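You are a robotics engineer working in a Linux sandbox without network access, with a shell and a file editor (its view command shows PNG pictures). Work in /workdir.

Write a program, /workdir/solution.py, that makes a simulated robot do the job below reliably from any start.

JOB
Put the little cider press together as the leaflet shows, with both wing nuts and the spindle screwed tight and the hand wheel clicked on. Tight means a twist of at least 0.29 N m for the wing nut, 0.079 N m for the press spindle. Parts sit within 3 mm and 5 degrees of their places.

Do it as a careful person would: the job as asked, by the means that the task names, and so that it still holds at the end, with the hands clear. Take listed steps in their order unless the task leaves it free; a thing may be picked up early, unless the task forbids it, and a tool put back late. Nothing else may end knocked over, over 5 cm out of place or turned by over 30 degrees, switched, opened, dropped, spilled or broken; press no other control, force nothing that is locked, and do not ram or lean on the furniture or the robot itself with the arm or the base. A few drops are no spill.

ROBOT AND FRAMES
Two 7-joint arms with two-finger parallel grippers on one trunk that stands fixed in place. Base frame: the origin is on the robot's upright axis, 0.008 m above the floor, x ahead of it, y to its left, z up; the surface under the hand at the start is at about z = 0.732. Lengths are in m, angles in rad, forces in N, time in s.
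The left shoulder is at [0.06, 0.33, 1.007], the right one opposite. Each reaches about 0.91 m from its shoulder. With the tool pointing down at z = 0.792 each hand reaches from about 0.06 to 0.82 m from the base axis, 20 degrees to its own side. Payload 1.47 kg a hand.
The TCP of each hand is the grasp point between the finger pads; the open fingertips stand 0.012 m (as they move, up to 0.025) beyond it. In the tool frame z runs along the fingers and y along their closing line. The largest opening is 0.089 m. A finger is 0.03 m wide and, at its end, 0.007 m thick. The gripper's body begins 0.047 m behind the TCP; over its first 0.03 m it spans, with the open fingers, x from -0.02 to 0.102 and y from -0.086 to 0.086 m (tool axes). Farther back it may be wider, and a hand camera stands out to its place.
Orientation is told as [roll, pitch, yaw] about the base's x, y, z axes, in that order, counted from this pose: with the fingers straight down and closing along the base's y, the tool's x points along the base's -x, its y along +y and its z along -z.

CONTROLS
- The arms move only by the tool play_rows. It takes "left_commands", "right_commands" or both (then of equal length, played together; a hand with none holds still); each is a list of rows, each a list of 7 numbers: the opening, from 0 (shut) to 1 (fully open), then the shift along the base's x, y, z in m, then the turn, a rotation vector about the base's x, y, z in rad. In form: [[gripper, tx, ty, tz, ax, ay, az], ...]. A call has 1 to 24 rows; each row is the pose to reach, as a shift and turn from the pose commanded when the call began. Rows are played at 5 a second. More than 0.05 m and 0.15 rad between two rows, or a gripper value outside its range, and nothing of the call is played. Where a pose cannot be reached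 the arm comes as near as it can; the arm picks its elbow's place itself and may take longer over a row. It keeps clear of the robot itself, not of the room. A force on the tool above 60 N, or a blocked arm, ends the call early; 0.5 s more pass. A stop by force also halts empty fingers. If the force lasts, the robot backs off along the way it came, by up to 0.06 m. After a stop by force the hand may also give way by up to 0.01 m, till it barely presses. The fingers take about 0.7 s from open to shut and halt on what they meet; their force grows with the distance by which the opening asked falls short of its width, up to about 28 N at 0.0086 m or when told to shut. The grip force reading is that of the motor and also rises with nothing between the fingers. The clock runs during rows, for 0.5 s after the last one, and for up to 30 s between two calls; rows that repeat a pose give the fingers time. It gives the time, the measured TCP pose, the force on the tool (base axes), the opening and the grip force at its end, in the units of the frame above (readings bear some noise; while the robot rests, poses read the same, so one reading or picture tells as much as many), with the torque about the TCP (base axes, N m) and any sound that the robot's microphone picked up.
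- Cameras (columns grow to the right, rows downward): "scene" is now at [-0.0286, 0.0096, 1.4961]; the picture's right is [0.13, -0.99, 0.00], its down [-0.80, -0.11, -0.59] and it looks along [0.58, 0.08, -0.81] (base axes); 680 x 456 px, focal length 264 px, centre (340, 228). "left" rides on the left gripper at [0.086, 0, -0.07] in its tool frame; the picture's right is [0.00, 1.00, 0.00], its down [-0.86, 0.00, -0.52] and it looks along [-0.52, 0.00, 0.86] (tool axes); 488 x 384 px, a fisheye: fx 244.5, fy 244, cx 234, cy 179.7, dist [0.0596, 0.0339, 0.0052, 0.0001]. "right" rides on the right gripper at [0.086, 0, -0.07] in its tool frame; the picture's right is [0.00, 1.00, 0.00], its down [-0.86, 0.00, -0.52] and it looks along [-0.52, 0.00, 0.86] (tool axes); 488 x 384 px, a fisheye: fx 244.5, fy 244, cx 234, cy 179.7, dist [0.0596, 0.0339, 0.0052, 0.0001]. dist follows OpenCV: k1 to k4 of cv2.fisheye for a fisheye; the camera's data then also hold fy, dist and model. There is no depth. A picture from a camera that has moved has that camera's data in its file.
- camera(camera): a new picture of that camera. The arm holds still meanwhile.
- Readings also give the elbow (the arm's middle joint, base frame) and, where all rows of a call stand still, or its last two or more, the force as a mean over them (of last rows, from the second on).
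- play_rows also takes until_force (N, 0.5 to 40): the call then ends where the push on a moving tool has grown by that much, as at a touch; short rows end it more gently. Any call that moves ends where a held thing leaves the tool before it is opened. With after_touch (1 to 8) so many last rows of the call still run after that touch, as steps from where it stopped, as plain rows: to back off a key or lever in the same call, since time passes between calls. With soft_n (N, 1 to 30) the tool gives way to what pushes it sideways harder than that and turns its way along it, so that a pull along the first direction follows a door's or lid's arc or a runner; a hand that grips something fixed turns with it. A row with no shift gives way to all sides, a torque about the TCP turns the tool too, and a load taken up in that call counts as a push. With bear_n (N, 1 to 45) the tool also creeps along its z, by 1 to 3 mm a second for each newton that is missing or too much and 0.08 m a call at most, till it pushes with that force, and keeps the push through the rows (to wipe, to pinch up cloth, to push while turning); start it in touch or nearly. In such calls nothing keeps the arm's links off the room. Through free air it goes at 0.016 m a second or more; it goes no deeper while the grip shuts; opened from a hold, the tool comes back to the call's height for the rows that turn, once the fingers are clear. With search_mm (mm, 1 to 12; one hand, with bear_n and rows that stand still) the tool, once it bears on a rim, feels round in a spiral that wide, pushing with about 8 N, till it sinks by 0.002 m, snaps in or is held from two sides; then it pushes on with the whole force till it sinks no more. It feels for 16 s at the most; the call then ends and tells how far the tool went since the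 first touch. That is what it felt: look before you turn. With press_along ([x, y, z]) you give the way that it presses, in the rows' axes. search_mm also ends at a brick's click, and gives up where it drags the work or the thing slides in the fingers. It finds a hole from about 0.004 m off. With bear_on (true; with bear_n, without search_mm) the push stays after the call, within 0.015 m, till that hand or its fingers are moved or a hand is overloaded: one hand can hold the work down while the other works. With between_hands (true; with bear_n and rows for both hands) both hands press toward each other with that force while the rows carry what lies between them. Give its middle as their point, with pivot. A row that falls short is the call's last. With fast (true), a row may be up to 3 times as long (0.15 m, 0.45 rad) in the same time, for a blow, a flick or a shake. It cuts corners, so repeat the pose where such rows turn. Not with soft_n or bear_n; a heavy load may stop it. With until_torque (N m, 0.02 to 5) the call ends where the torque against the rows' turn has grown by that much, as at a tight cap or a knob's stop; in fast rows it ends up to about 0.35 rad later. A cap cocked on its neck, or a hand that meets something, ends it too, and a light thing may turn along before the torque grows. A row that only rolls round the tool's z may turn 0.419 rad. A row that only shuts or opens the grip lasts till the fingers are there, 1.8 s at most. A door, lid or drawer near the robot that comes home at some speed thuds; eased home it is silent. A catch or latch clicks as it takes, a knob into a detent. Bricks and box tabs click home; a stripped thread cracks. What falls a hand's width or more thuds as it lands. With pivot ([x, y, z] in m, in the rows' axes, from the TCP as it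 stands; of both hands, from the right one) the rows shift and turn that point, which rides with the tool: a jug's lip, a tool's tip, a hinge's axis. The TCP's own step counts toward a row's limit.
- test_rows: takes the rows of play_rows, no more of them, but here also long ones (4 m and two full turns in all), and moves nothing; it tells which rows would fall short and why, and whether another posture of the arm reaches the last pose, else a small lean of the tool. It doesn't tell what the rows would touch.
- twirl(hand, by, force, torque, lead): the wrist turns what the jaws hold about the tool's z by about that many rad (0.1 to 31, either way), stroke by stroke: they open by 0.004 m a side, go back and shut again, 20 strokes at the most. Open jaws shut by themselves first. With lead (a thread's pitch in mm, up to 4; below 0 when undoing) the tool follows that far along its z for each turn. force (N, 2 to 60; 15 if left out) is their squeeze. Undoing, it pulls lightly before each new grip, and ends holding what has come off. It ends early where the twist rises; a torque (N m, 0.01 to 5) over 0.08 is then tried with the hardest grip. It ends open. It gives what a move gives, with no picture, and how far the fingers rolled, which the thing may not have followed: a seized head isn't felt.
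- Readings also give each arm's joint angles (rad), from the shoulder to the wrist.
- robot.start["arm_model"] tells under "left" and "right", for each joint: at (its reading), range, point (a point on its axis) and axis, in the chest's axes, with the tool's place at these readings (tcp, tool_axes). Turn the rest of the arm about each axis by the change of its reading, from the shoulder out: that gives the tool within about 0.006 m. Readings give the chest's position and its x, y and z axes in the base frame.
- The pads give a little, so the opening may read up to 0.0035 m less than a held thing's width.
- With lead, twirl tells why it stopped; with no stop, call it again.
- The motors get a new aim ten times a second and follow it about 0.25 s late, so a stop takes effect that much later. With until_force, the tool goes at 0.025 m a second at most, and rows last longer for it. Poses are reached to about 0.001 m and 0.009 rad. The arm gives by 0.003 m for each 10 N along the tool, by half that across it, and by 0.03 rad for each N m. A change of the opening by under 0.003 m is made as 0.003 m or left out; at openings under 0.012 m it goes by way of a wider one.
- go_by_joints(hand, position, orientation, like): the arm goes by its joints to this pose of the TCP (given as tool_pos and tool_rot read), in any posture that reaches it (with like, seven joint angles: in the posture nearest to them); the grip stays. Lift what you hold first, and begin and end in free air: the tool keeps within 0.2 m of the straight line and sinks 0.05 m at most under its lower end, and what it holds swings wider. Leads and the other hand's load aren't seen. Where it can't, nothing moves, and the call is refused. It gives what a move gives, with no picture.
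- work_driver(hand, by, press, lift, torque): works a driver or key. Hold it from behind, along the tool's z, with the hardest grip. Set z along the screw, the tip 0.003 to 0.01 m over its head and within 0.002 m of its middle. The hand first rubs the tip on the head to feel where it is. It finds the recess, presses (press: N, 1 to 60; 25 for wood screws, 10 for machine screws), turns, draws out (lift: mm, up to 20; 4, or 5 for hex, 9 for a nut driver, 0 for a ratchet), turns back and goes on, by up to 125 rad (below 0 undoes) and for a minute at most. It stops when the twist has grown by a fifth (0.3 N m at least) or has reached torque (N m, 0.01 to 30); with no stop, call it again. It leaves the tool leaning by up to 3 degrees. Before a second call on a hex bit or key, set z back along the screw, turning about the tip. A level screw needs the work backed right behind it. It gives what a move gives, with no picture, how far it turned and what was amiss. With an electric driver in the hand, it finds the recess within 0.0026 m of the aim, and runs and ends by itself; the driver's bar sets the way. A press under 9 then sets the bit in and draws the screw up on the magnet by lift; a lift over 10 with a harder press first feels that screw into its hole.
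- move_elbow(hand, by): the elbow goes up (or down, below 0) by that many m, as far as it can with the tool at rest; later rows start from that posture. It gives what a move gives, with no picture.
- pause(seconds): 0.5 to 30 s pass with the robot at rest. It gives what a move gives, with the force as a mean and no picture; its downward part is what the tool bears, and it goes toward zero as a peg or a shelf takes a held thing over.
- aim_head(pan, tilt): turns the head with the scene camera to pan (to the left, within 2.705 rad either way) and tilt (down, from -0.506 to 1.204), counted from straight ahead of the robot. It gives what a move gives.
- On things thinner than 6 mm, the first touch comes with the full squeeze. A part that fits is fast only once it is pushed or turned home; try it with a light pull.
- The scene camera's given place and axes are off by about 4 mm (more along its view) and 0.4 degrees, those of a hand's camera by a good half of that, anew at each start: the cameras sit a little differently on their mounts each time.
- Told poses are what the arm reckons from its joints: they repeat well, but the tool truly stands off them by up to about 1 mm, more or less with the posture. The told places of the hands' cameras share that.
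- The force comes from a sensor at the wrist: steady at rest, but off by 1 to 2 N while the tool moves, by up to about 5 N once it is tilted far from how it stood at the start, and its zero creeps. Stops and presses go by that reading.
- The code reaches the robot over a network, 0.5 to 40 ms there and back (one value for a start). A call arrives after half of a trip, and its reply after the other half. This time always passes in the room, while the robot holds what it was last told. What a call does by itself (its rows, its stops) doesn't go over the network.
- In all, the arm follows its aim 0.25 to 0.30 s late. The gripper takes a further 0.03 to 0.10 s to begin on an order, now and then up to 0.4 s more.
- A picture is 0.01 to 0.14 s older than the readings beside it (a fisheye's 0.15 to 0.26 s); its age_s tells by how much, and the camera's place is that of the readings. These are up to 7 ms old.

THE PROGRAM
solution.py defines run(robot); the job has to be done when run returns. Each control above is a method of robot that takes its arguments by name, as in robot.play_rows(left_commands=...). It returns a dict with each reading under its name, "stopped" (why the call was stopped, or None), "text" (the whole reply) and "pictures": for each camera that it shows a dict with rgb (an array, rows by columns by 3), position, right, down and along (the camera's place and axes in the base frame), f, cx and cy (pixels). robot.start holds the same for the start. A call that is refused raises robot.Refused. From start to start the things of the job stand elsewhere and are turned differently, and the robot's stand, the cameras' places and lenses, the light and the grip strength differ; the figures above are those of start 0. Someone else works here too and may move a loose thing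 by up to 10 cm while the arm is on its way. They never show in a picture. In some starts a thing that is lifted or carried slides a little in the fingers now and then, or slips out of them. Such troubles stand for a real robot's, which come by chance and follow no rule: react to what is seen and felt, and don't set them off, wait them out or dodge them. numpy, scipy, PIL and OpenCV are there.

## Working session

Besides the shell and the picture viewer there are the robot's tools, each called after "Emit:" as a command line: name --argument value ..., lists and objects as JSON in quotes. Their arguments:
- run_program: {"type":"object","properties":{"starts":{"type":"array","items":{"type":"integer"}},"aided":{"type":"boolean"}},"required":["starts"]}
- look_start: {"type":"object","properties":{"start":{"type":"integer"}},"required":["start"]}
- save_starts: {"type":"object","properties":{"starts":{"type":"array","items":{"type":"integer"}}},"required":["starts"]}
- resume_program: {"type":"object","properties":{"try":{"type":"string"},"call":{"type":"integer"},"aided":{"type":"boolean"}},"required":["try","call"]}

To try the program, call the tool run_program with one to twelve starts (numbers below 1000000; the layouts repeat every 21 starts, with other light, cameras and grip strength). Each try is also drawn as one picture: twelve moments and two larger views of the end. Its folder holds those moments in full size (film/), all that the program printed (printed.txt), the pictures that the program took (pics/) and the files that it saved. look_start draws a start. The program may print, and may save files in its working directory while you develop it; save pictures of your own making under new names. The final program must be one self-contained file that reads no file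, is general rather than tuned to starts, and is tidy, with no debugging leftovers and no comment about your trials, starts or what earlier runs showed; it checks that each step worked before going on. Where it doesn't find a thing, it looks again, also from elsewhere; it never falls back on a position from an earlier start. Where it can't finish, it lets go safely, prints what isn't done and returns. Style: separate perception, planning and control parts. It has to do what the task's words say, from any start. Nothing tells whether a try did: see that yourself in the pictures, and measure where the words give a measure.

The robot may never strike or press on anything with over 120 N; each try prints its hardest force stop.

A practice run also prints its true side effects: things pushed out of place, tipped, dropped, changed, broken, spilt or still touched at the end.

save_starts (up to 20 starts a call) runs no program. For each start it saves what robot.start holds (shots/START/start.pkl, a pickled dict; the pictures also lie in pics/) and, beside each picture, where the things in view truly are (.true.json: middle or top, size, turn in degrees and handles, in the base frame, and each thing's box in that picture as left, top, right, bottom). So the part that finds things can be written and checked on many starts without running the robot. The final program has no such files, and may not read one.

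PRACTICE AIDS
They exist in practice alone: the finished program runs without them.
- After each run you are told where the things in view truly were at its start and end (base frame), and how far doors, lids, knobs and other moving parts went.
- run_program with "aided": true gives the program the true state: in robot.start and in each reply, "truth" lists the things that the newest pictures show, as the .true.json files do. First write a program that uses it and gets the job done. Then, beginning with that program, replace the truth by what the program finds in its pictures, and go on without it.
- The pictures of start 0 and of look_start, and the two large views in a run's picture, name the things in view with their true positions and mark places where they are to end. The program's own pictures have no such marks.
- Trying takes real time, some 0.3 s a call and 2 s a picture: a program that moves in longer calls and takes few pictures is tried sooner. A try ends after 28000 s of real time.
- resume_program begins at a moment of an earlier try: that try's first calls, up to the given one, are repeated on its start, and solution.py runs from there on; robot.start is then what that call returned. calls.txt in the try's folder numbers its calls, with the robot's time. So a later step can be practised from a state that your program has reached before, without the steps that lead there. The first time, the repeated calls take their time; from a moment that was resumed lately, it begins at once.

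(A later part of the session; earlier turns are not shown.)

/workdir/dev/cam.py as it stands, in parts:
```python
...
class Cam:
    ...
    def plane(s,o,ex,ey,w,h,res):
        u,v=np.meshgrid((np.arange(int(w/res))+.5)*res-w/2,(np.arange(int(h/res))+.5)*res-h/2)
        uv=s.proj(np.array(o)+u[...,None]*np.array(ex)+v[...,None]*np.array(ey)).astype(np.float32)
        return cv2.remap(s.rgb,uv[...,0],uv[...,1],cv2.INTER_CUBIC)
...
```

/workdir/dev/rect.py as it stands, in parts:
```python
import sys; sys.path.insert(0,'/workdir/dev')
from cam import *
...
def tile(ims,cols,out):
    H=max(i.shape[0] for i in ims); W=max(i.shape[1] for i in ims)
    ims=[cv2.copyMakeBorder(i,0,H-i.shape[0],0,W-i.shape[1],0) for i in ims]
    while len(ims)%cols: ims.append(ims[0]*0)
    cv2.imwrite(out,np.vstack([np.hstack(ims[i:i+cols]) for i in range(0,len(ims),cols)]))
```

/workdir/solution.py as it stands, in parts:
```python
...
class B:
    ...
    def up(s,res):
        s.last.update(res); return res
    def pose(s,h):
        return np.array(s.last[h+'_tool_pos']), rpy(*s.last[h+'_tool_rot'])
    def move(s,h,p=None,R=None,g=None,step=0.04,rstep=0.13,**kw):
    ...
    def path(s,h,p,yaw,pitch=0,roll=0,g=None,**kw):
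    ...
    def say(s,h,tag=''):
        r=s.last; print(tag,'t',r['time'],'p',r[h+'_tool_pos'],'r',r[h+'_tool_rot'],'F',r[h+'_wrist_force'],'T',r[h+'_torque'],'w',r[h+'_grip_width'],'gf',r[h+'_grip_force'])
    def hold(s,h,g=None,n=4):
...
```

View /workdir/tmp/a.png

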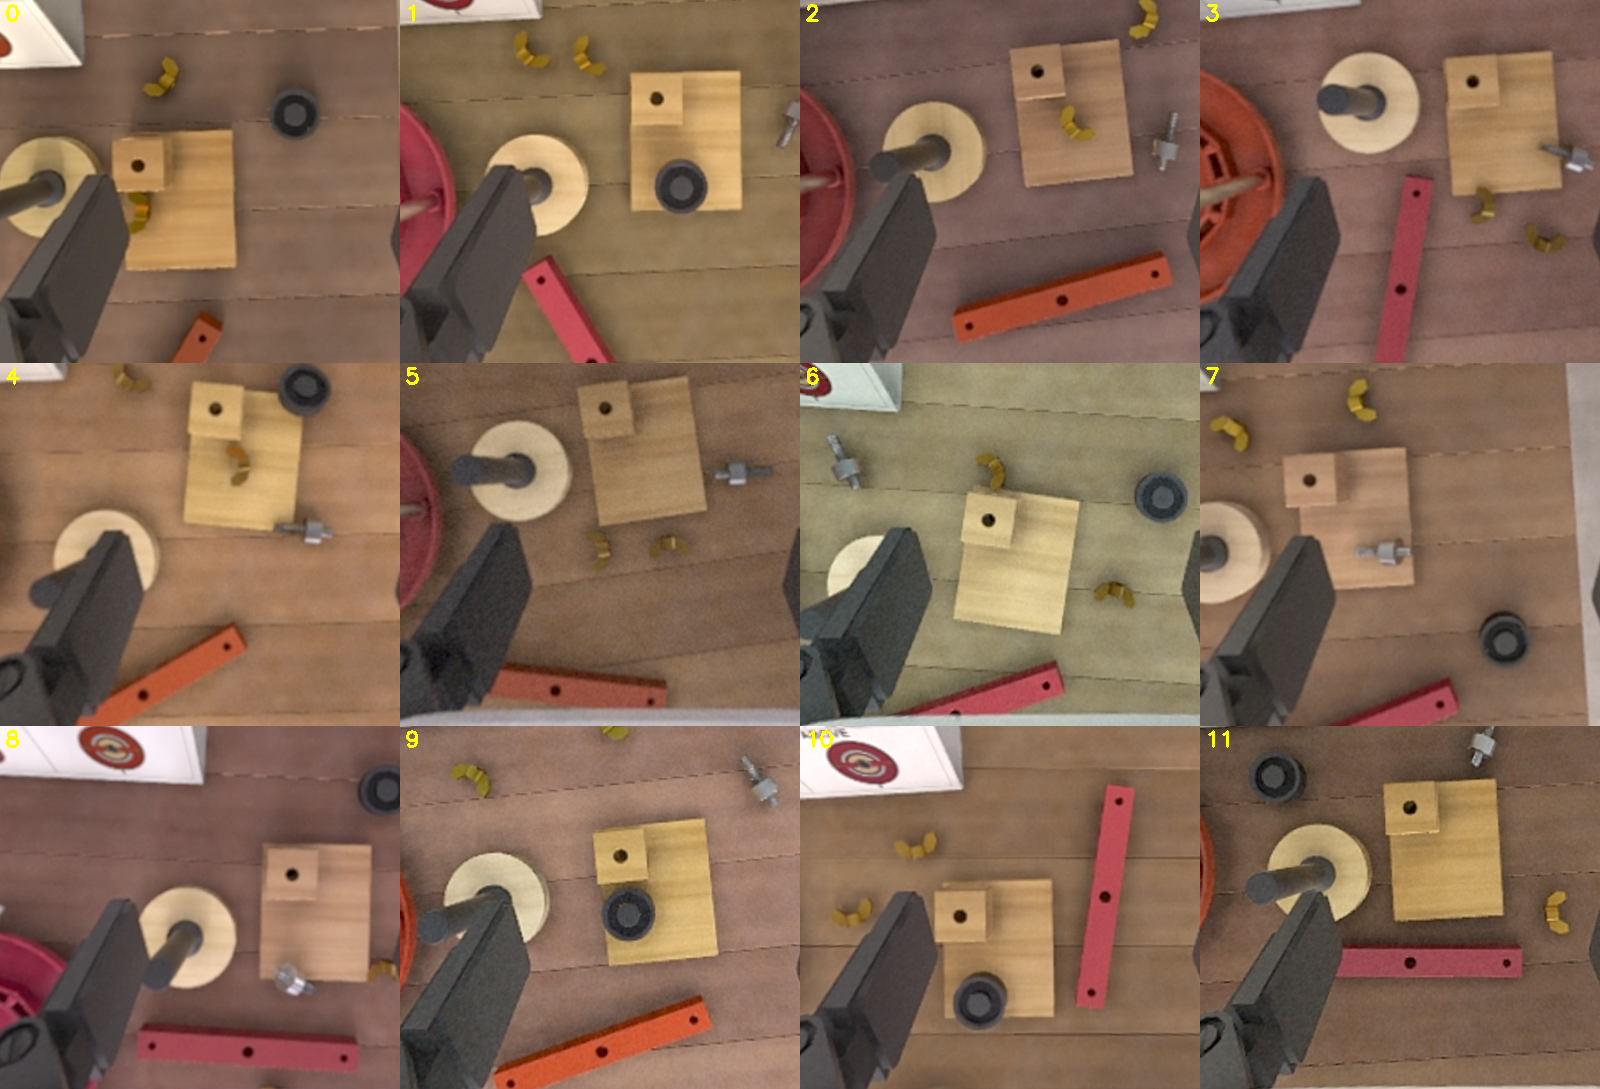

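```bash
cd /workdir
mkdir -p src; cat > src/10_geometry.py <<'EOF'
"""Puts the little cider press together.

Sections: geometry, models of the parts, perception, planning, control, and the job itself.
Lengths are in m and angles in rad; a pose is a 4 x 4 matrix in the robot's base frame.
"""
import itertools
import math

import cv2
import numpy as np
from scipy import ndimage
from scipy.spatial.transform import Rotation

MM = 0.001
PI = math.pi
X, Y, Z = np.eye(3)


class Trouble(Exception):
    """A step did not work out; whoever catches it may try again."""


# ======================================================================================
# Geometry
# ======================================================================================

def norm(v):
    return float(np.linalg.norm(v))


def unit(v):
    v = np.asarray(v, float)
    return v / np.maximum(np.linalg.norm(v, axis=-1, keepdims=True), 1e-12)


def wrap(angle, period=2 * PI):
    return (angle + period / 2) % period - period / 2


def rotation(vector):
    """Matrix of a rotation vector."""
    angle = math.sqrt(vector[0] ** 2 + vector[1] ** 2 + vector[2] ** 2)
    if angle < 1e-12:
        return np.eye(3)
    x, y, z = vector[0] / angle, vector[1] / angle, vector[2] / angle
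    cross = np.array([[0, -z, y], [z, 0, -x], [-y, x, 0]])
    return np.eye(3) + math.sin(angle) * cross + (1 - math.cos(angle)) * cross @ cross


def rotation_vector(matrix):
    return Rotation.from_matrix(matrix[:3, :3]).as_rotvec()


def pose(position=(0, 0, 0), axes=None):
    result = np.eye(4)
    result[:3, 3] = position
    if axes is not None:
        result[:3, :3] = axes
    return result


def shift(x=0.0, y=0.0, z=0.0):
    return pose((x, y, z))


def turn(axis, angle):
    return pose(axes=rotation(np.asarray(axis) * angle))


def flat(position, yaw=0.0):
    """Level pose with the given heading."""
    return pose(position, rotation(Z * yaw))


def inverse(frame):
    return pose(-frame[:3, :3].T @ frame[:3, 3], frame[:3, :3].T)


def carry(frame, points):
    return np.asarray(points) @ frame[:3, :3].T + frame[:3, 3]


def moved(frame, offset):
    return pose(frame[:3, 3] + offset, frame[:3, :3])


def raised(frame, height):
    return moved(frame, Z * height)


def nudged(frame, twist):
    """The pose shifted by twist[:3] and turned about its origin by twist[3:], in the outer axes."""
    return pose(frame[:3, 3] + twist[:3], rotation(twist[3:]) @ frame[:3, :3])


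def difference(start, end):
    """The twist that nudges start onto end."""
    return np.concatenate([end[:3, 3] - start[:3, 3], rotation_vector(end[:3, :3] @ start[:3, :3].T)])


def heading(vector):
    return math.atan2(vector[1], vector[0])


def bearing(angle):
    return np.array([math.cos(angle), math.sin(angle), 0.0])


def angle_between(a, b):
    return math.acos(float(np.clip(unit(a) @ unit(b), -1, 1)))


def aligned(frame, direction):
    """The pose turned about its origin the shortest way that lays its z along the direction."""
    axis = np.cross(frame[:3, 2], direction)
    axis = unit(axis) if norm(axis) > 1e-9 else frame[:3, 0]
    return nudged(frame, np.concatenate([np.zeros(3), axis * angle_between(frame[:3, 2], direction)]))


def tool_pose(position, yaw=0.0, lean=0.0):
    """Tool pointing down; a positive lean tips its body away from the side that bears the camera."""
    return pose(position, rotation(Z * yaw) @ rotation(Y * lean) @ np.diag([-1.0, 1.0, -1.0]))


EOF
cat > src/20_shapes.py <<'EOF'
class Shape:
    """A rigid thing: sample points on its edges and the convex solids that can hide them.

    A sample with a radius lies on the axis of a cylinder and stands for a point of its outline.
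    """

    def __init__(self, spacing=2 * MM):
        self.spacing = spacing
        self.points = np.zeros((0, 3))
        self.tangents = np.zeros((0, 3))
        self.radii = np.zeros(0)
        self.solids = []

    def _add(self, points, tangents, radius=0.0):
        self.points = np.vstack([self.points, points])
        self.tangents = np.vstack([self.tangents, np.broadcast_to(tangents, points.shape)])
        self.radii = np.concatenate([self.radii, np.full(len(points), radius)])
        return self

    def line(self, start, end, radius=0.0, trim=0.8 * MM, count=None):
        start, end = np.asarray(start, float), np.asarray(end, float)
        along, length = unit(end - start), norm(end - start) - 2 * trim
        count = count or max(1, round(length / self.spacing))
        steps = trim + (np.arange(count) + 0.5) / count * length
        return self._add(start + steps[:, None] * along, along, radius)

    def loop(self, corners, z):
        corners = [(*corner, z) for corner in corners]
        for start, end in zip(corners, corners[1:] + corners[:1]):
            self.line(start, end)
        return self

    def circle(self, radius, z, x=0.0, y=0.0):
        count = max(10, round(2 * PI * radius / self.spacing))
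        angles = (np.arange(count) + 0.5) * 2 * PI / count
        cos, sin, zero = np.cos(angles), np.sin(angles), np.zeros(count)
        return self._add(np.stack([x + radius * cos, y + radius * sin, zero + z], 1), np.stack([-sin, cos, zero], 1))

    def solid(self, corners, low, high):
        """An upright prism over a convex, anticlockwise polygon; it hides but shows no edges."""
        corners = np.asarray(corners, float)
        sides = np.roll(corners, -1, 0) - corners
        normals = unit(np.stack([sides[:, 1], -sides[:, 0], 0 * sides[:, 0]], 1))
        offsets = np.sum(normals[:, :2] * corners, 1)
        self.solids.append((np.vstack([normals, Z, -Z]), np.concatenate([offsets, [high, -low]])))
        return self

    def prism(self, corners, low, high, foot=True):
        self.loop(corners, high)
        if foot:
            self.loop(corners, low)
        if high - low > 6 * MM:
            for corner in corners:
                self.line((*corner, low), (*corner, high))
        return self.solid(corners, low, high)

    def cylinder(self, radius, low, high, x=0.0, y=0.0, foot=True, top=True):
        for z in [low] * foot + [high] * top:
            self.circle(radius, z, x, y)
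        for side in (-1, 1):
            self.line((x, y, low), (x, y, high), side * radius)
        return self.solid(polygon(radius, 12) + (x, y), low, high)

    def join(self, other, frame=np.eye(4), edges=True):
        """Adds another shape at the given pose, with its edges or only as something that hides."""
        if edges:
            self.points = np.vstack([self.points, carry(frame, other.points)])
            self.tangents = np.vstack([self.tangents, other.tangents @ frame[:3, :3].T])
            self.radii = np.concatenate([self.radii, other.radii])
        for normals, offsets in other.solids:
            normals = normals @ frame[:3, :3].T
            self.solids.append((normals, offsets + normals @ frame[:3, 3]))
        return self

    def seen_from(self, eye):
        """The sample points, those of the cylinders moved to where the eye sees their outline."""
        sight = eye - self.points
        sight -= self.tangents * np.sum(sight * self.tangents, 1, keepdims=True)
        ratio = np.abs(self.radii) / np.maximum(np.linalg.norm(sight, axis=1), np.abs(self.radii) + 1e-9)
        sight = unit(sight)
        sideways = np.cross(self.tangents, sight) * (self.radii * np.sqrt(1 - ratio ** 2))[:, None]
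        return self.points + sideways + sight * (np.abs(self.radii) * ratio)[:, None]

    def hides(self, points, eye, margin=-0.2 * MM):
        """Tells for each point whether a solid, grown by the margin, stands between it and the eye."""
        hidden = np.zeros(len(points), bool)
        for normals, offsets in self.solids:
            room = offsets + margin - points @ normals.T
            rate = (eye - points) @ normals.T
            rate = np.where(np.abs(rate) < 1e-12, 1e-12, rate)
            crossing = room / rate
            enters = np.where(rate < 0, crossing, 0).max(1)
            leaves = np.where(rate > 0, crossing, 1).min(1)
            hidden |= np.maximum(enters, 0) < np.minimum(leaves, 1)
        return hidden


def polygon(radius, corners, phase=0.0):
    angles = phase + np.arange(corners) * 2 * PI / corners
    return radius * np.stack([np.cos(angles), np.sin(angles)], 1)


def rectangle(length, width, x=0.0, y=0.0):
    return np.array([(-1, -1), (1, -1), (1, 1), (-1, 1)]) * (length / 2, width / 2) + (x, y)


EOF
cat > src/40_view.py <<'EOF'
class View:
    """A picture with the camera that took it; tool and opening tell where the fingers were."""

    def __init__(self, picture, correction=np.eye(4), tool=None, opening=None):
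        axes = np.array([picture["right"], picture["down"], picture["along"]], float).T
        self.frame = pose(picture["position"], Rotation.from_matrix(axes).as_matrix()) @ correction
        self.focal = np.array([picture["f"], picture.get("fy", picture["f"])])
        self.centre = np.array([picture["cx"], picture["cy"]])
        self.fisheye = np.array(picture["dist"]) if picture.get("model") == "fisheye" else None
        self.tool, self.opening = tool, opening
        self.rgb = picture["rgb"].astype(np.float32)
        self.tone = cv2.GaussianBlur(np.sqrt(self.rgb + 6) * 16, (0, 0), 0.6)

    @property
    def eye(self):
        return self.frame[:3, 3]

    def project(self, points, frame=None):
        frame = self.frame if frame is None else frame
        local = (np.asarray(points) - frame[:3, 3]) @ frame[:3, :3]
        if self.fisheye is None:
            return local[..., :2] / np.maximum(local[..., 2:], 1e-3) * self.focal + self.centre
        radius = np.maximum(np.hypot(local[..., 0], local[..., 1]), 1e-12)
        scale = self._bend(np.arctan2(radius, local[..., 2])) / radius
        return local[..., :2] * scale[..., None] * self.focal + self.centre

    def _bend(self, angle):
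        k, square = self.fisheye, angle * angle
        return angle * (1 + square * (k[0] + square * (k[1] + square * (k[2] + square * k[3]))))

    def shows(self, points, border=4):
        """Tells which points lie in the picture and are not behind the hand that bears the camera."""
        pixels = self.project(points)
        height, width = self.rgb.shape[:2]
        shown = np.all((pixels > border) & (pixels < (width - 1 - border, height - 1 - border)), axis=-1)
        if self.tool is not None:
            to_tool = inverse(self.tool)
            shown &= ~hand_shape(self.opening).hides(carry(to_tool, points), carry(to_tool, self.eye), 1.2 * MM)
        return shown

    def sample(self, image, pixels):
        pixels = pixels.astype(np.float32)
        return cv2.remap(image, pixels[..., 0], pixels[..., 1], cv2.INTER_CUBIC, borderMode=cv2.BORDER_REPLICATE)


EOF
python3 -c "
import sys; sys.path.insert(0,'dev')
from rect import *
r='runs/005_start0/'
ims=[]
for n in ['self_open','self_49','self_10','self_0']:
    im=Cam(r+n+'.pkl').rgb[175:384,244-190:244+20,::-1] if n in('self_open','self_49') else Cam(r+n+'.pkl').rgb[175:384,234-105:234+105,::-1]
    im=cv2.resize((255*(im/255.)**.55).astype(np.uint8),None,fx=2.3,fy=2.3,interpolation=cv2.INTER_CUBIC); ims.append(im)
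tile(ims,4,'tmp/a.png')
"
```

```text
(no output)
```

View /workdir/tmp/a.png

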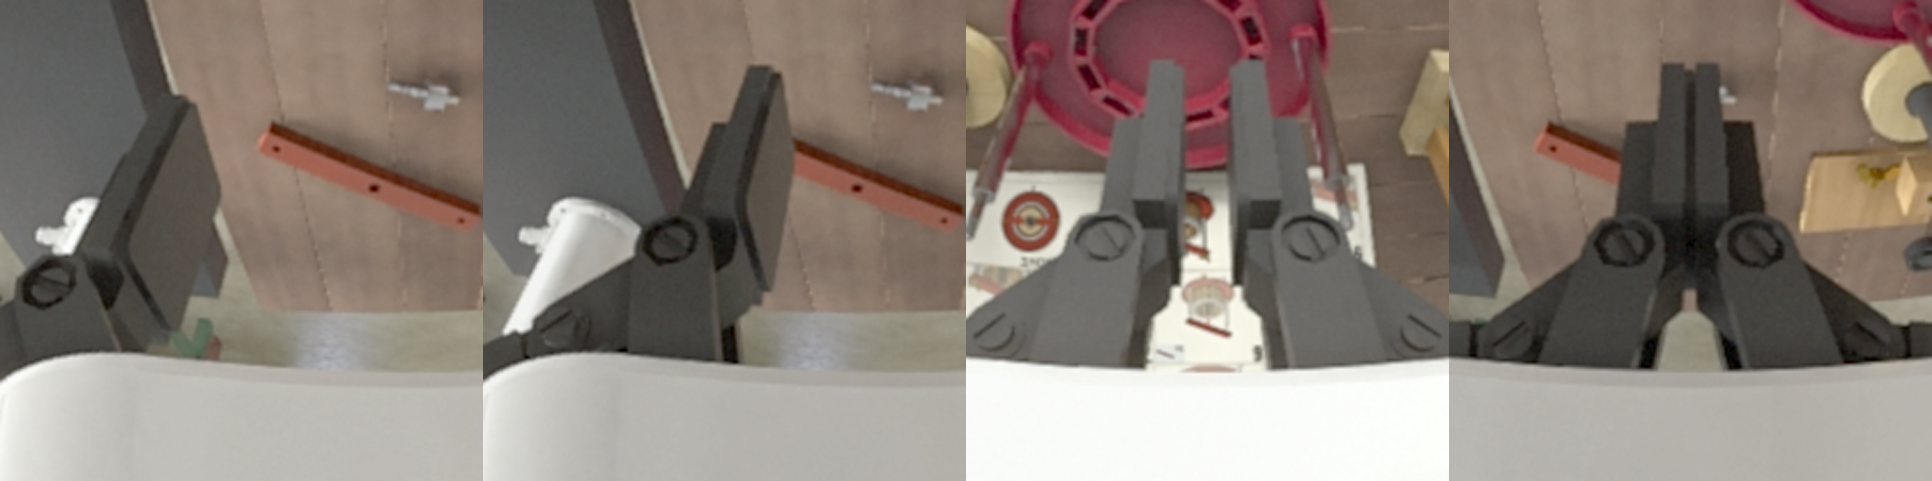

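```bash
cd /workdir; python3 - <<'EOF'
s=open('src/40_view.py').read()
s=s.replace('''        self.rgb = picture["rgb"].astype(np.float32)
        self.tone = cv2.GaussianBlur(np.sqrt(self.rgb + 6) * 16, (0, 0), 0.6)
''','''        self.rgb = cv2.GaussianBlur(picture["rgb"].astype(np.float32), (0, 0), 0.5)
''')
s+='''    def edges_near(self, points, tangents, reach):
        """Looks across each model edge, up to reach pixels far, for the likeliest edge in the picture.

        Returns the pixels found, the directions in which it looked and a weight from 0 to 1 for each.
        """
        pixels = self.project(points)
        along = unit(self.project(points + tangents * 0.2 * MM) - pixels)
        across = np.stack([-along[:, 1], along[:, 0]], 1)
        steps = np.arange(-reach - 1, reach + 1.01, 0.5)
        line = pixels[:, None] + steps[None, :, None] * across[:, None]
        rows = [self.sample(self.rgb, line + side * along[:, None]) for side in (-1.0, 0.0, 1.0)]
        profile = sum(rows) / 3
        light = np.sqrt(profile[:, 1:-1].mean(2) + 15) / 10
        slope = np.linalg.norm(profile[:, 2:] - profile[:, :-2], axis=2) / light
        drift = np.linalg.norm(rows[2] - rows[0], axis=2)[:, 1:-1] / 2 / light
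        before, middle, after = slope[:, :-2], slope[:, 1:-1], slope[:, 2:]
        strength = np.maximum(middle - 1.2 * drift[:, 1:-1] - 1.0, 0) * (middle >= before) * (middle > after)
        merit = strength / (strength + 12) * np.exp(-(steps[2:-2] / reach) ** 2 * 1.5)
        index = np.arange(len(points)), merit.argmax(1)
        curve = np.minimum(before[index] - 2 * middle[index] + after[index], -1e-6)
        offset = steps[2:-2][index[1]] + 0.25 * np.clip((before[index] - after[index]) / curve, -1, 1)
        return pixels + offset[:, None] * across, across, strength[index] ** 2 / (strength[index] ** 2 + 16)


'''
open('src/40_view.py','w').write(s)
EOF
cat > src/30_models.py <<'EOF'
# ======================================================================================
# Models of the hand and of the parts
# ======================================================================================

FULL_OPENING = 0.089


def fingertip(opening):
    """How far the fingertips stand beyond the TCP; they swing out on an arc as the hand shuts."""
    return -0.0303 + math.sqrt(0.055 ** 2 - (opening / 2 - 0.009) ** 2)


def hand_boxes(opening):
    """Boxes (low corner, high corner) in the tool frame that cover the hand; the pads come first."""
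    half, tip = opening / 2, fingertip(opening)
    knuckle = 0.056 + 0.72 * half
    finger = [((-0.015, half, tip - 0.044), (0.015, half + 0.007, tip)),
              ((-0.009, half + 0.007, tip - 0.044), (0.009, half + 0.014, tip - 0.009)),
              ((-0.014, half + 0.002, tip - 0.06), (0.014, half + 0.02, tip - 0.038)),
              ((-0.013, half + 0.006, tip - 0.08), (0.013, knuckle, tip - 0.052))]
    boxes = []
    for (x0, y0, z0), (x1, y1, z1) in finger:
        boxes += [((x0, y0, z0), (x1, y1, z1)), ((x0, -y1, z0), (x1, -y0, z1))]
    boxes += [((-0.022, -0.05, -0.062), (0.022, 0.05, -0.04)),
              ((-0.029, -0.053, -0.1), (0.029, 0.053, -0.062)),
              ((-0.04, -0.053, -0.18), (0.04, 0.053, -0.1)),
              ((-0.059, -0.018, -0.152), (-0.03, 0.018, -0.098)),
              ((-0.05, -0.05, -0.29), (0.05, 0.05, -0.18)),
              ((0.03, -0.008, -0.13), (0.085, 0.008, -0.085)),
              ((0.072, -0.014, -0.102), (0.111, 0.014, -0.062))]
    return np.array(boxes)


def hand_shape(opening):
    """The hand as something that hides a part of its own camera's picture."""
    shape = Shape()
    for low, high in hand_boxes(opening)[:10]:
        shape.solid(rectangle(*(high - low)[:2], *(high + low)[:2] / 2), low[2], high[2])
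    return shape


EOF
cat > dev/build.py <<'EOF'
import glob,sys
def source(): return ''.join(open(f).read() for f in sorted(glob.glob('/workdir/src/*.py'))).rstrip('\n')+'\n'
if __name__=='__main__':
    s=source()
    for f in sys.argv[1:]: s+='\n\n'+open(f).read()
    open('/workdir/solution.py','w').write(s)
    compile(s,'solution.py','exec')
EOF
cat > dev/lib.py <<'EOF'
import sys,pickle,glob,os,json,time; sys.path.insert(0,'/workdir/dev')
import build
open('/workdir/tmp/sol_mod.py','w').write(build.source()); sys.path.insert(0,'/workdir/tmp')
from sol_mod import *
from rect import tile
np.set_printoptions(precision=2,suppress=True,linewidth=170)
def rpy_pose(p,r): return pose(p,Rotation.from_euler('xyz',r).as_matrix()@np.diag([-1.,1,-1]))
NOM=pose((0.086,0,-0.07),np.array([[0,1,0],[-.8566,0,-.516],[-.516,0,.8566]]).T)
def load(f,corr=np.eye(4),opening=None):
    d=pickle.load(open(f,'rb')); r=d.get('read',{}); tool=None; op=None; h=None
    if d.get('model')=='fisheye':
        if 'left_tool_pos' in r:
            h='left' if norm(d['position']-np.array(r['left_tool_pos']))<.13 and abs(norm(d['position']-np.array(r['left_tool_pos']))-.111)<abs(norm(d['position']-np.array(r['right_tool_pos']))-.111) else 'right'
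            tool=rpy_pose(r[h+'_tool_pos'],r[h+'_tool_rot']); op=r[h+'_grip_width']
        else:
            tool=View(d).frame@inverse(NOM); op=0.0888
    v=View(d,corr,tool,op if opening is None else opening); v.d=d; v.hand=h; return v
def draw(v,shape,frame,sc=3,pad=12,gam=.65,box=None,extra=()):
    P=shape.seen_from(carry(inverse(frame),v.eye)); ok=~shape.hides(P,carry(inverse(frame),v.eye)); W=carry(frame,P); ok&=v.shows(W)
    uv=v.project(W[ok])
    H,Wd=v.rgb.shape[:2]
    if box is None: box=[int(max(0,uv[:,0].min()-pad)),int(max(0,uv[:,1].min()-pad)),int(min(Wd,uv[:,0].max()+pad)),int(min(H,uv[:,1].max()+pad))] if len(uv) else [0,0,Wd,H]
    im=(255*(v.d['rgb'][box[1]:box[3],box[0]:box[2],::-1]/255.)**gam).astype(np.uint8)
    if sc>20: sc=sc/max(im.shape[:2])
    im=cv2.resize(im,None,fx=sc,fy=sc,interpolation=cv2.INTER_CUBIC)
    for p in (uv-box[:2]+.5)*sc-.5: cv2.circle(im,(int(round(p[0]*8)),int(round(p[1]*8))),7,(0,255,0),-1,cv2.LINE_AA,3)
    return im
def bundle(views,model,x0,sig,reaches=(6,4,3,2,2,1.5,1.5),hand=True):
    """model(x)-> (shape, [frame per view], [camera correction per view]); same sample count for all x"""
    x=np.array(x0,float); sig=np.array(sig,float); free=np.nonzero(sig>0)[0]
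    def pts(x):
        sh,fr,co=model(x); out=[]
        for i,(v,f,c) in enumerate(zip(views,fr,co)):
            s=sh[i] if isinstance(sh,list) else sh
            cf=v.frame@c; e=carry(inverse(f),cf[:3,3]); P=s.seen_from(e); out.append((s,f,cf,e,P,v.project(carry(f,P),cf)))
        return out
    for reach in reaches:
        base=pts(x); obs=[]
        for v,(s,f,cf,e,P,uv) in zip(views,base):
            old=v.frame; v.frame=cf; W=carry(f,P); ok=~s.hides(P,e)
            t=v.tool
            if not hand: v.tool=None
            ok&=v.shows(W); v.tool=t
            obs.append((ok,*v.edges_near(W[ok],s.tangents[ok]@f[:3,:3].T,reach)) if ok.any() else (ok,np.zeros((0,2)),np.zeros((0,2)),np.zeros(0))); v.frame=old
        def res(b): return np.concatenate([np.sum((o[1]-bb[5][o[0]])*o[2],1) for o,bb in zip(obs,b)])
        r=res(base); w=np.concatenate([o[3] for o in obs]); J=np.zeros((len(r),len(free)))
        for k,j in enumerate(free):
            y=x.copy(); y[j]+=1e-5; J[:,k]=(r-res(pts(y)))/1e-5
        d=np.zeros(len(free))
        for it in range(6):
            e=r-J@d; ww=w/(1+(e/max(.4,reach/5))**2)*.5
            H=J.T@(J*ww[:,None])+np.diag(1/sig[free]**2); d=np.linalg.solve(H,J.T@(ww*r)-(x-x0)[free]/sig[free]**2)
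        x[free]+=d
    e=r-J@d; sd=np.zeros(len(x)); sd[free]=np.sqrt(np.diag(np.linalg.inv(H)))
    return x,sd,(np.mean(w*(abs(e)<1)),np.sqrt(np.average(np.minimum(e*e,1),weights=w)))
def tw(x): return nudged(np.eye(4),np.asarray(x))
def truth(v,name): return [t for t in v.d['truth'] if t['name']==name]
def true_pan(v):
    t=truth(v,'press pan')[0]; a=np.radians(t['yaw']); return flat(np.array([*t['centre'][:2],t['foot_top_z'][0]])+0.0115*bearing(a+PI/2),a)
EOF
cat > dev/m_pan.py <<'EOF'
from lib import *
names='rs sl sw ztop rin rout rrim rrim2 zrim rpost zsh rp rstud ztip zfloor'.split()
g0=np.array([66,29,11.5,46,57,76.5,125,121,46,105,176,8,5,212,30])*MM
def circ(s,r,z,n,x=0,y=0):
    a=(np.arange(n)+.5)*2*PI/n; s._add(np.stack([x+r*np.cos(a),y+r*np.sin(a),0*a+z],1),np.stack([-np.sin(a),np.cos(a),0*a],1))
def pan(g):
    rs,sl,sw,zt,rin,rout,rrim,rrim2,zrim,rpost,zsh,rp,rstud,ztip,zf=g
    s=Shape(); one=Shape()
    for y in (-1,1):
        one.line((rs+y*sw/2,-sl/2,zt),(rs+y*sw/2,sl/2,zt),trim=.003,count=4); one.line((rs-sw/2,y*sl/2,zt),(rs+sw/2,y*sl/2,zt),trim=.003,count=2)
    for r in (rin,rout): one.line((r,-.013,zt),(r,.013,zt),count=4)
    for k in range(12): s.join(one,turn(Z,PI/12+k*PI/6))
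    circ(s,rrim,zrim,100); circ(s,rrim2,zrim,100)
    for x in (-rpost,rpost):
        for sd in (-1,1):
            s.line((x,0,.06),(x,0,zsh),sd*rp,count=20); s.line((x,0,zsh+.004),(x,0,ztip-.006),sd*rstud,count=8)
        circ(s,rp,zsh,16,x); s.solid(polygon(rp,12)+(x,0),.03,zsh); s.solid(polygon(rstud,12)+(x,0),zsh,ztip)
    return s
if __name__=='__main__':
  G=[]; out={}
  for st in range(12):
    vs=[load(f'runs/007_start{st}/{n}.pkl') for n in ['l2','l3','l4','l5','r2','r3','r4','r5']]
    T=true_pan(vs[0])
    def model(x): return pan(x[16:]),[nudged(T,[*x[:3],0,0,x[3]])]*8,[tw(x[4:10])]*4+[tw(x[10:16])]*4
    x0=np.r_[np.zeros(16),g0]; cs=[.003]*3+[.005]*3
    x,sd,q=bundle(vs,model,x0,[.002,.002,.001,.02]+cs+cs+[0]*15,(5,4,3,2))
    x,sd,q=bundle(vs,model,x,[.002,.002,.001,.02]+cs+cs+[.002]*6+[0]+[.002]*6+[0,0],(3,2,2,1.5))
    print(st,x[:4]*1000,x[4:10]*1000,x[10:16]*1000,np.array(q)); G.append(x[16:]); out[st]=x
  print(dict(zip(names,(np.mean(G,0)*1000).round(2).tolist())),np.std(G,0)*1000); print(sd[:16]*1000)
  sh,fr,co=model(x); ims=[]
  for i in (2,6): vs[i].frame=vs[i].frame@co[i]; ims.append(draw(vs[i],sh,fr[i],800))
  tile(ims,2,'tmp/a.png'); pickle.dump(out,open('tmp/pan_bundle.pkl','wb'))
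EOF
time python3 dev/m_pan.py
```

```text
0 [ 0.28 -0.18 -1.76 -9.26] [ 1.37  1.36 -0.56  0.13  1.97  0.98] [ 0.48 -1.08  2.59 -4.15  3.45 -4.25] [0.84 0.39]
1 [-1.3  -0.84 -1.11 -5.38] [ 2.26 -1.49  0.89 -3.14 -2.93  2.45] [-2.01  3.46  5.51 -1.59  0.17 -2.73] [0.9  0.32]
2 [-0.91  1.53  0.2  -3.68] [ 4.55  2.09  0.92 -5.89  4.31 -0.39] [-1.89 -0.36 -0.67 -2.03  2.23 -1.39] [0.87 0.37]
3 [ -0.33  -0.54   0.07 -10.77] [ 1.51  0.24  3.23 -3.4   1.95  4.71] [-1.37  0.35  1.07  3.34 -1.23  0.19] [0.85 0.42]
4 [-0.72 -0.11 -0.46  4.4 ] [ 3.21  0.51  0.51  1.25 -3.18  1.54] [-2.54  1.32  1.17 -3.8   2.61 -2.5 ] [0.8  0.45]
5 [-0.61  0.56 -1.25  2.15] [-0.39  1.43  2.06 -4.98  0.91  5.22] [ 0.23  4.29 -2.55 -3.64  7.39 -1.38] [0.86 0.38]
6 [-0.13 -0.2  -0.23 -2.09] [ 2.07 -1.86  0.69 -2.25  1.12  1.34] [ 1.49  3.11 -3.19  2.53 -0.57  3.23] [0.85 0.37]
7 [-0.07  0.26 -0.56  3.77] [ 0.71  0.87  2.85  1.81 -6.37 -0.03] [ 0.71  1.33  1.94  2.08 -2.05  5.63] [0.85 0.4 ]
8 [-0.3  -0.19 -0.62  7.71] [ 1.1   3.38 -1.96 -1.53 -1.57  1.21] [-2.73 -0.04 -3.12  0.59  0.66  1.46] [0.82 0.39]
9 [ 0.04 -0.15 -0.42  4.71] [ 0.63  2.15  1.49 -2.32  1.15 -0.12] [ 0.31 -0.28  4.38 -5.59 -4.64 -5.24] [0.87 0.4 ]
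10 [-0.64 -0.13 -0.67 -2.46] [ 2.05  0.44  2.89  0.21  3.96 -1.36] [-1.89  2.38  0.66 -2.66  4.84 -2.67] [0.9  0.33]
11 [ 0.03 -0.8  -0.18  4.37] [-1.25  0.61 -0.26 -6.5   3.37 -4.26] [-0.36  2.44  0.1  -0.66 -0.66  7.56] [0.89 0.36]
{'rs': 65.96, 'sl': 26.13, 'sw': 9.87, 'ztop': 45.37, 'rin': 56.11, 'rout': 76.05, 'rrim': 125.0, 'rrim2': 120.31, 'zrim': 44.66, 'rpost': 104.13, 'zsh': 180.15, 'rp': 7.84, 'rstud': 4.04, 'ztip': 212.0, 'zfloor': 30.0} [0.08 0.2  0.29 0.34 0.1  0.18 0.   0.11 0.21 0.2  0.29 0.1  0.24 0.   0.  ]
[0.17 0.15 0.78 1.36 0.38 0.41 0.43 1.   0.99 0.8  0.45 0.39 0.53 1.11 1.07 0.71]
real	0m7.168s
user	0m11.341s
sys	0m0.068s
```

View /workdir/tmp/a.png

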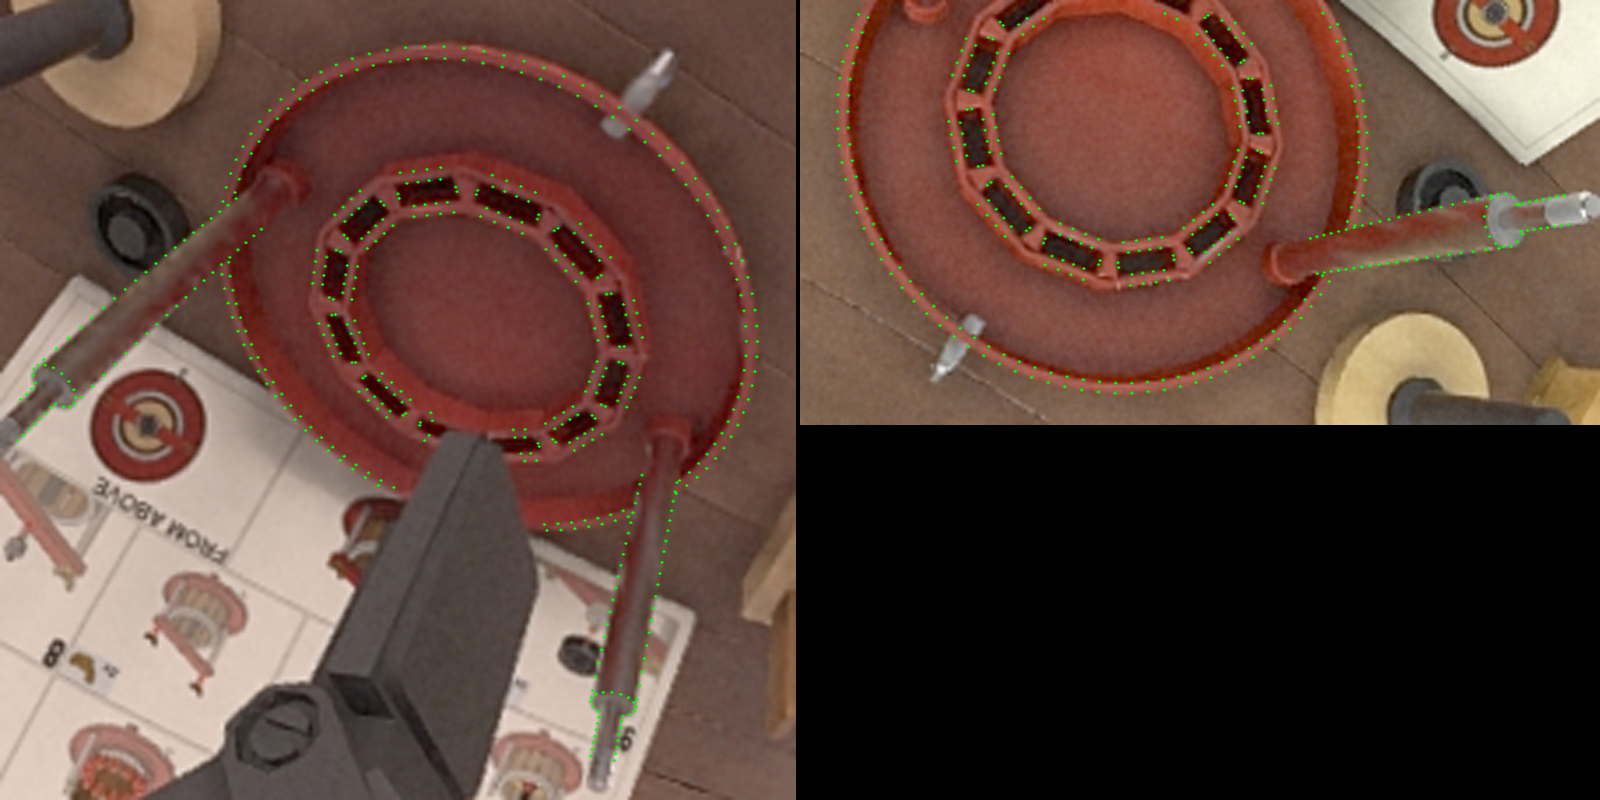

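```bash
cd /workdir; cat > dev/m_fing.py <<'EOF'
from lib import *
import m_pan
B=pickle.load(open('tmp/pan_bundle.pkl','rb'))
def fing(g,op):
    s=Shape(); h=op/2; t=fingertip(op)
    for y in (-1,1):
        s.line((.015,y*(h+.007+g[0]),t-.028),(.015,y*(h+.007+g[1]),t-.003),count=14)
        s.line((.015,y*(h+.002),t+g[2]),(.015,y*(h+.0065),t+g[2]),count=4)
        s.line((-.011,y*(h+g[3]),t),(.011,y*(h+g[4]),t),count=14)
        s.line((-.015,y*(h+g[5]),t-.036),(-.015,y*(h+g[6]),t-.005),count=14)
    return s
V={};C={}
for st in range(12):
  for k,hn in enumerate('lr'):
    V[st,hn]=[load(f'runs/007_start{st}/{hn}{n}.pkl') for n in range(6)]; C[st,hn]=B[st][4+6*k:10+6*k]
    for v in V[st,hn]: v.tool=v.frame@inverse(np.mean([inverse(u.tool)@u.frame for u in V[st,hn]],0))
vs=[v for k in V for v in V[k][:4]]; cs=[tw(C[k]) for k in V for v in V[k][:4]]
def model(x): return [fing(x,.0888)]*len(vs),[v.tool for v in vs],cs
g,sd,q=bundle(vs,model,np.zeros(7),[.002]*7,(4,3,3),hand=False); print(g*1000,q, np.unique([v.opening for v in vs]))
for rnd in range(2):
  E=[];F={}
  for k in V:
    u=V[k]; sh=fing(g,.0888)
    x,sd,q=bundle(u,lambda x:(sh,[v.tool for v in u],[tw(x)]*6),np.zeros(6),[.003]*3+[.004]*3,(12,9,6,4,3,2,1.5),hand=False)
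    F[k]=x; E.append(x-C[k])
    if rnd: print(k,x*1000,(x-C[k])*1000,np.array(q))
  print(np.mean(E,0)*1000,np.std(E,0)*1000,sd*1000)
  cs=[tw(F[k]-np.mean(E,0)) for k in V for v in V[k][:4]]
  g,sd,q=bundle(vs,model,g,[.002]*7,(3,2,1.5),hand=False); print(g*1000,q)
v=u[0]; v.frame=v.frame@tw(x); t=v.tool; v.tool=None; cv2.imwrite('tmp/a.png',draw(v,sh,t,4))
EOF
time python3 dev/m_fing.py
```

```text
[ 1.55  0.31 -1.42  0.8   0.76  0.4   0.4 ] (np.float32(0.6170756), np.float64(0.7442227909332363)) [0.09 0.09 0.09]
[-0.16  0.06  0.01  1.22  0.02  0.02] [0.78 0.6  0.58 2.4  2.66 2.29] [0.45 0.37 0.18 3.66 3.23 1.56]
[ 1.58  0.3  -1.51  0.87  0.84  0.36  0.37] (np.float32(0.91456395), np.float64(0.4192554291907914))
(0, 'l') [ 1.15  1.85 -1.4  -0.33  1.07 -0.95] [-0.22  0.49 -0.84 -0.46 -0.91 -1.93] [0.86 0.37]
(0, 'r') [ 0.65 -0.2   1.47 -0.18  0.5  -1.82] [ 0.17  0.88 -1.12  3.97 -2.95  2.42] [0.91 0.33]
(1, 'l') [ 0.95 -1.04  0.42 -0.4   0.21 -1.34] [-1.31  0.46 -0.47  2.74  3.15 -3.79] [0.92 0.33]
(1, 'r') [-2.06  3.1   5.12 -1.24 -1.15 -2.07] [-0.05 -0.36 -0.39  0.35 -1.32  0.66] [0.94 0.3 ]
(2, 'l') [ 5.32  1.75  1.75 -2.09  2.4   3.06] [ 0.76 -0.34  0.84  3.8  -1.91  3.46] [0.89 0.37]
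(2, 'r') [-0.4  -0.19 -0.64 -0.07  0.3  -1.4 ] [ 1.49  0.17  0.03  1.96 -1.93 -0.01] [0.88 0.36]
(3, 'l') [ 2.21  0.85  2.55 -0.52  2.66  3.6 ] [ 0.7   0.61 -0.68  2.88  0.71 -1.11] [0.91 0.31]
(3, 'r') [-2.09 -1.01  1.2   0.95 -1.17 -1.43] [-0.72 -1.37  0.13 -2.39  0.06 -1.62] [0.92 0.36]
(4, 'l') [ 1.43  0.05  1.83  0.89  1.05 -2.22] [-1.79 -0.46  1.32 -0.36  4.23 -3.76] [0.86 0.42]
(4, 'r') [-2.33  1.84  0.74 -0.37 -0.71  0.48] [ 0.21  0.52 -0.44  3.43 -3.32  2.98] [0.91 0.35]
(5, 'l') [-0.97  2.06  1.66 -1.01  1.62  2.19] [-0.57  0.63 -0.39  3.97  0.71 -3.03] [0.95 0.31]
(5, 'r') [ 1.43  5.19 -3.02 -0.91  3.25  1.85] [ 1.19  0.9  -0.47  2.73 -4.14  3.24] [0.93 0.36]
(6, 'l') [ 2.01 -0.72  0.94  1.26  2.    0.78] [-0.06  1.14  0.25  3.52  0.88 -0.56] [0.9  0.36]
(6, 'r') [ 1.25  2.55 -3.33 -0.69  0.48  2.69] [-0.24 -0.56 -0.14 -3.22  1.05 -0.55] [0.95 0.32]
(7, 'l') [-0.28  0.47  3.69  0.09 -1.18 -1.55] [-0.99 -0.4   0.84 -1.72  5.19 -1.52] [0.9  0.33]
(7, 'r') [-0.09  1.05  1.99  0.26  0.81  2.94] [-0.8  -0.28  0.05 -1.82  2.87 -2.68] [0.91 0.3 ]
(8, 'l') [ 0.32  3.03 -1.67 -0.75  1.08  2.58] [-0.77 -0.34  0.3   0.78  2.65  1.37] [0.91 0.33]
(8, 'r') [-2.67 -0.17 -2.56  0.38  0.67  1.07] [ 0.06 -0.13  0.56 -0.21  0.   -0.39] [0.86 0.37]
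(9, 'l') [ 0.64  3.06  1.92 -0.15  0.52  0.67] [ 0.01  0.91  0.43  2.18 -0.63  0.79] [0.9  0.35]
(9, 'r') [-0.55  0.27  3.89 -0.97 -1.94 -5.1 ] [-0.85  0.56 -0.5   4.62  2.7   0.14] [0.93 0.31]
(10, 'l') [ 2.12  0.5   2.33 -0.58  2.41 -0.23] [ 0.07  0.06 -0.56 -0.8  -1.55  1.12] [0.94 0.31]
(10, 'r') [-1.18  2.63 -0.   -0.84  0.37  1.27] [ 0.72  0.24 -0.66  1.82 -4.47  3.94] [0.95 0.28]
(11, 'l') [-1.07  1.17 -0.39 -0.84  0.31 -1.47] [ 0.18  0.57 -0.14  5.66 -3.07  2.79] [0.86 0.37]
(11, 'r') [-1.3   2.12 -0.01 -0.78  1.34  5.93] [-0.94 -0.31 -0.11 -0.12  2.   -1.63] [0.92 0.3 ]
[-0.16  0.15 -0.09  1.39  0.    0.01] [0.78 0.59 0.58 2.38 2.61 2.26] [0.44 0.37 0.18 3.64 3.21 1.55]
[ 1.59  0.3  -1.51  0.87  0.84  0.36  0.37] (np.float32(0.9145386), np.float64(0.41882002959502357))
real	0m3.707s
user	0m3.586s
sys	0m0.312s
```

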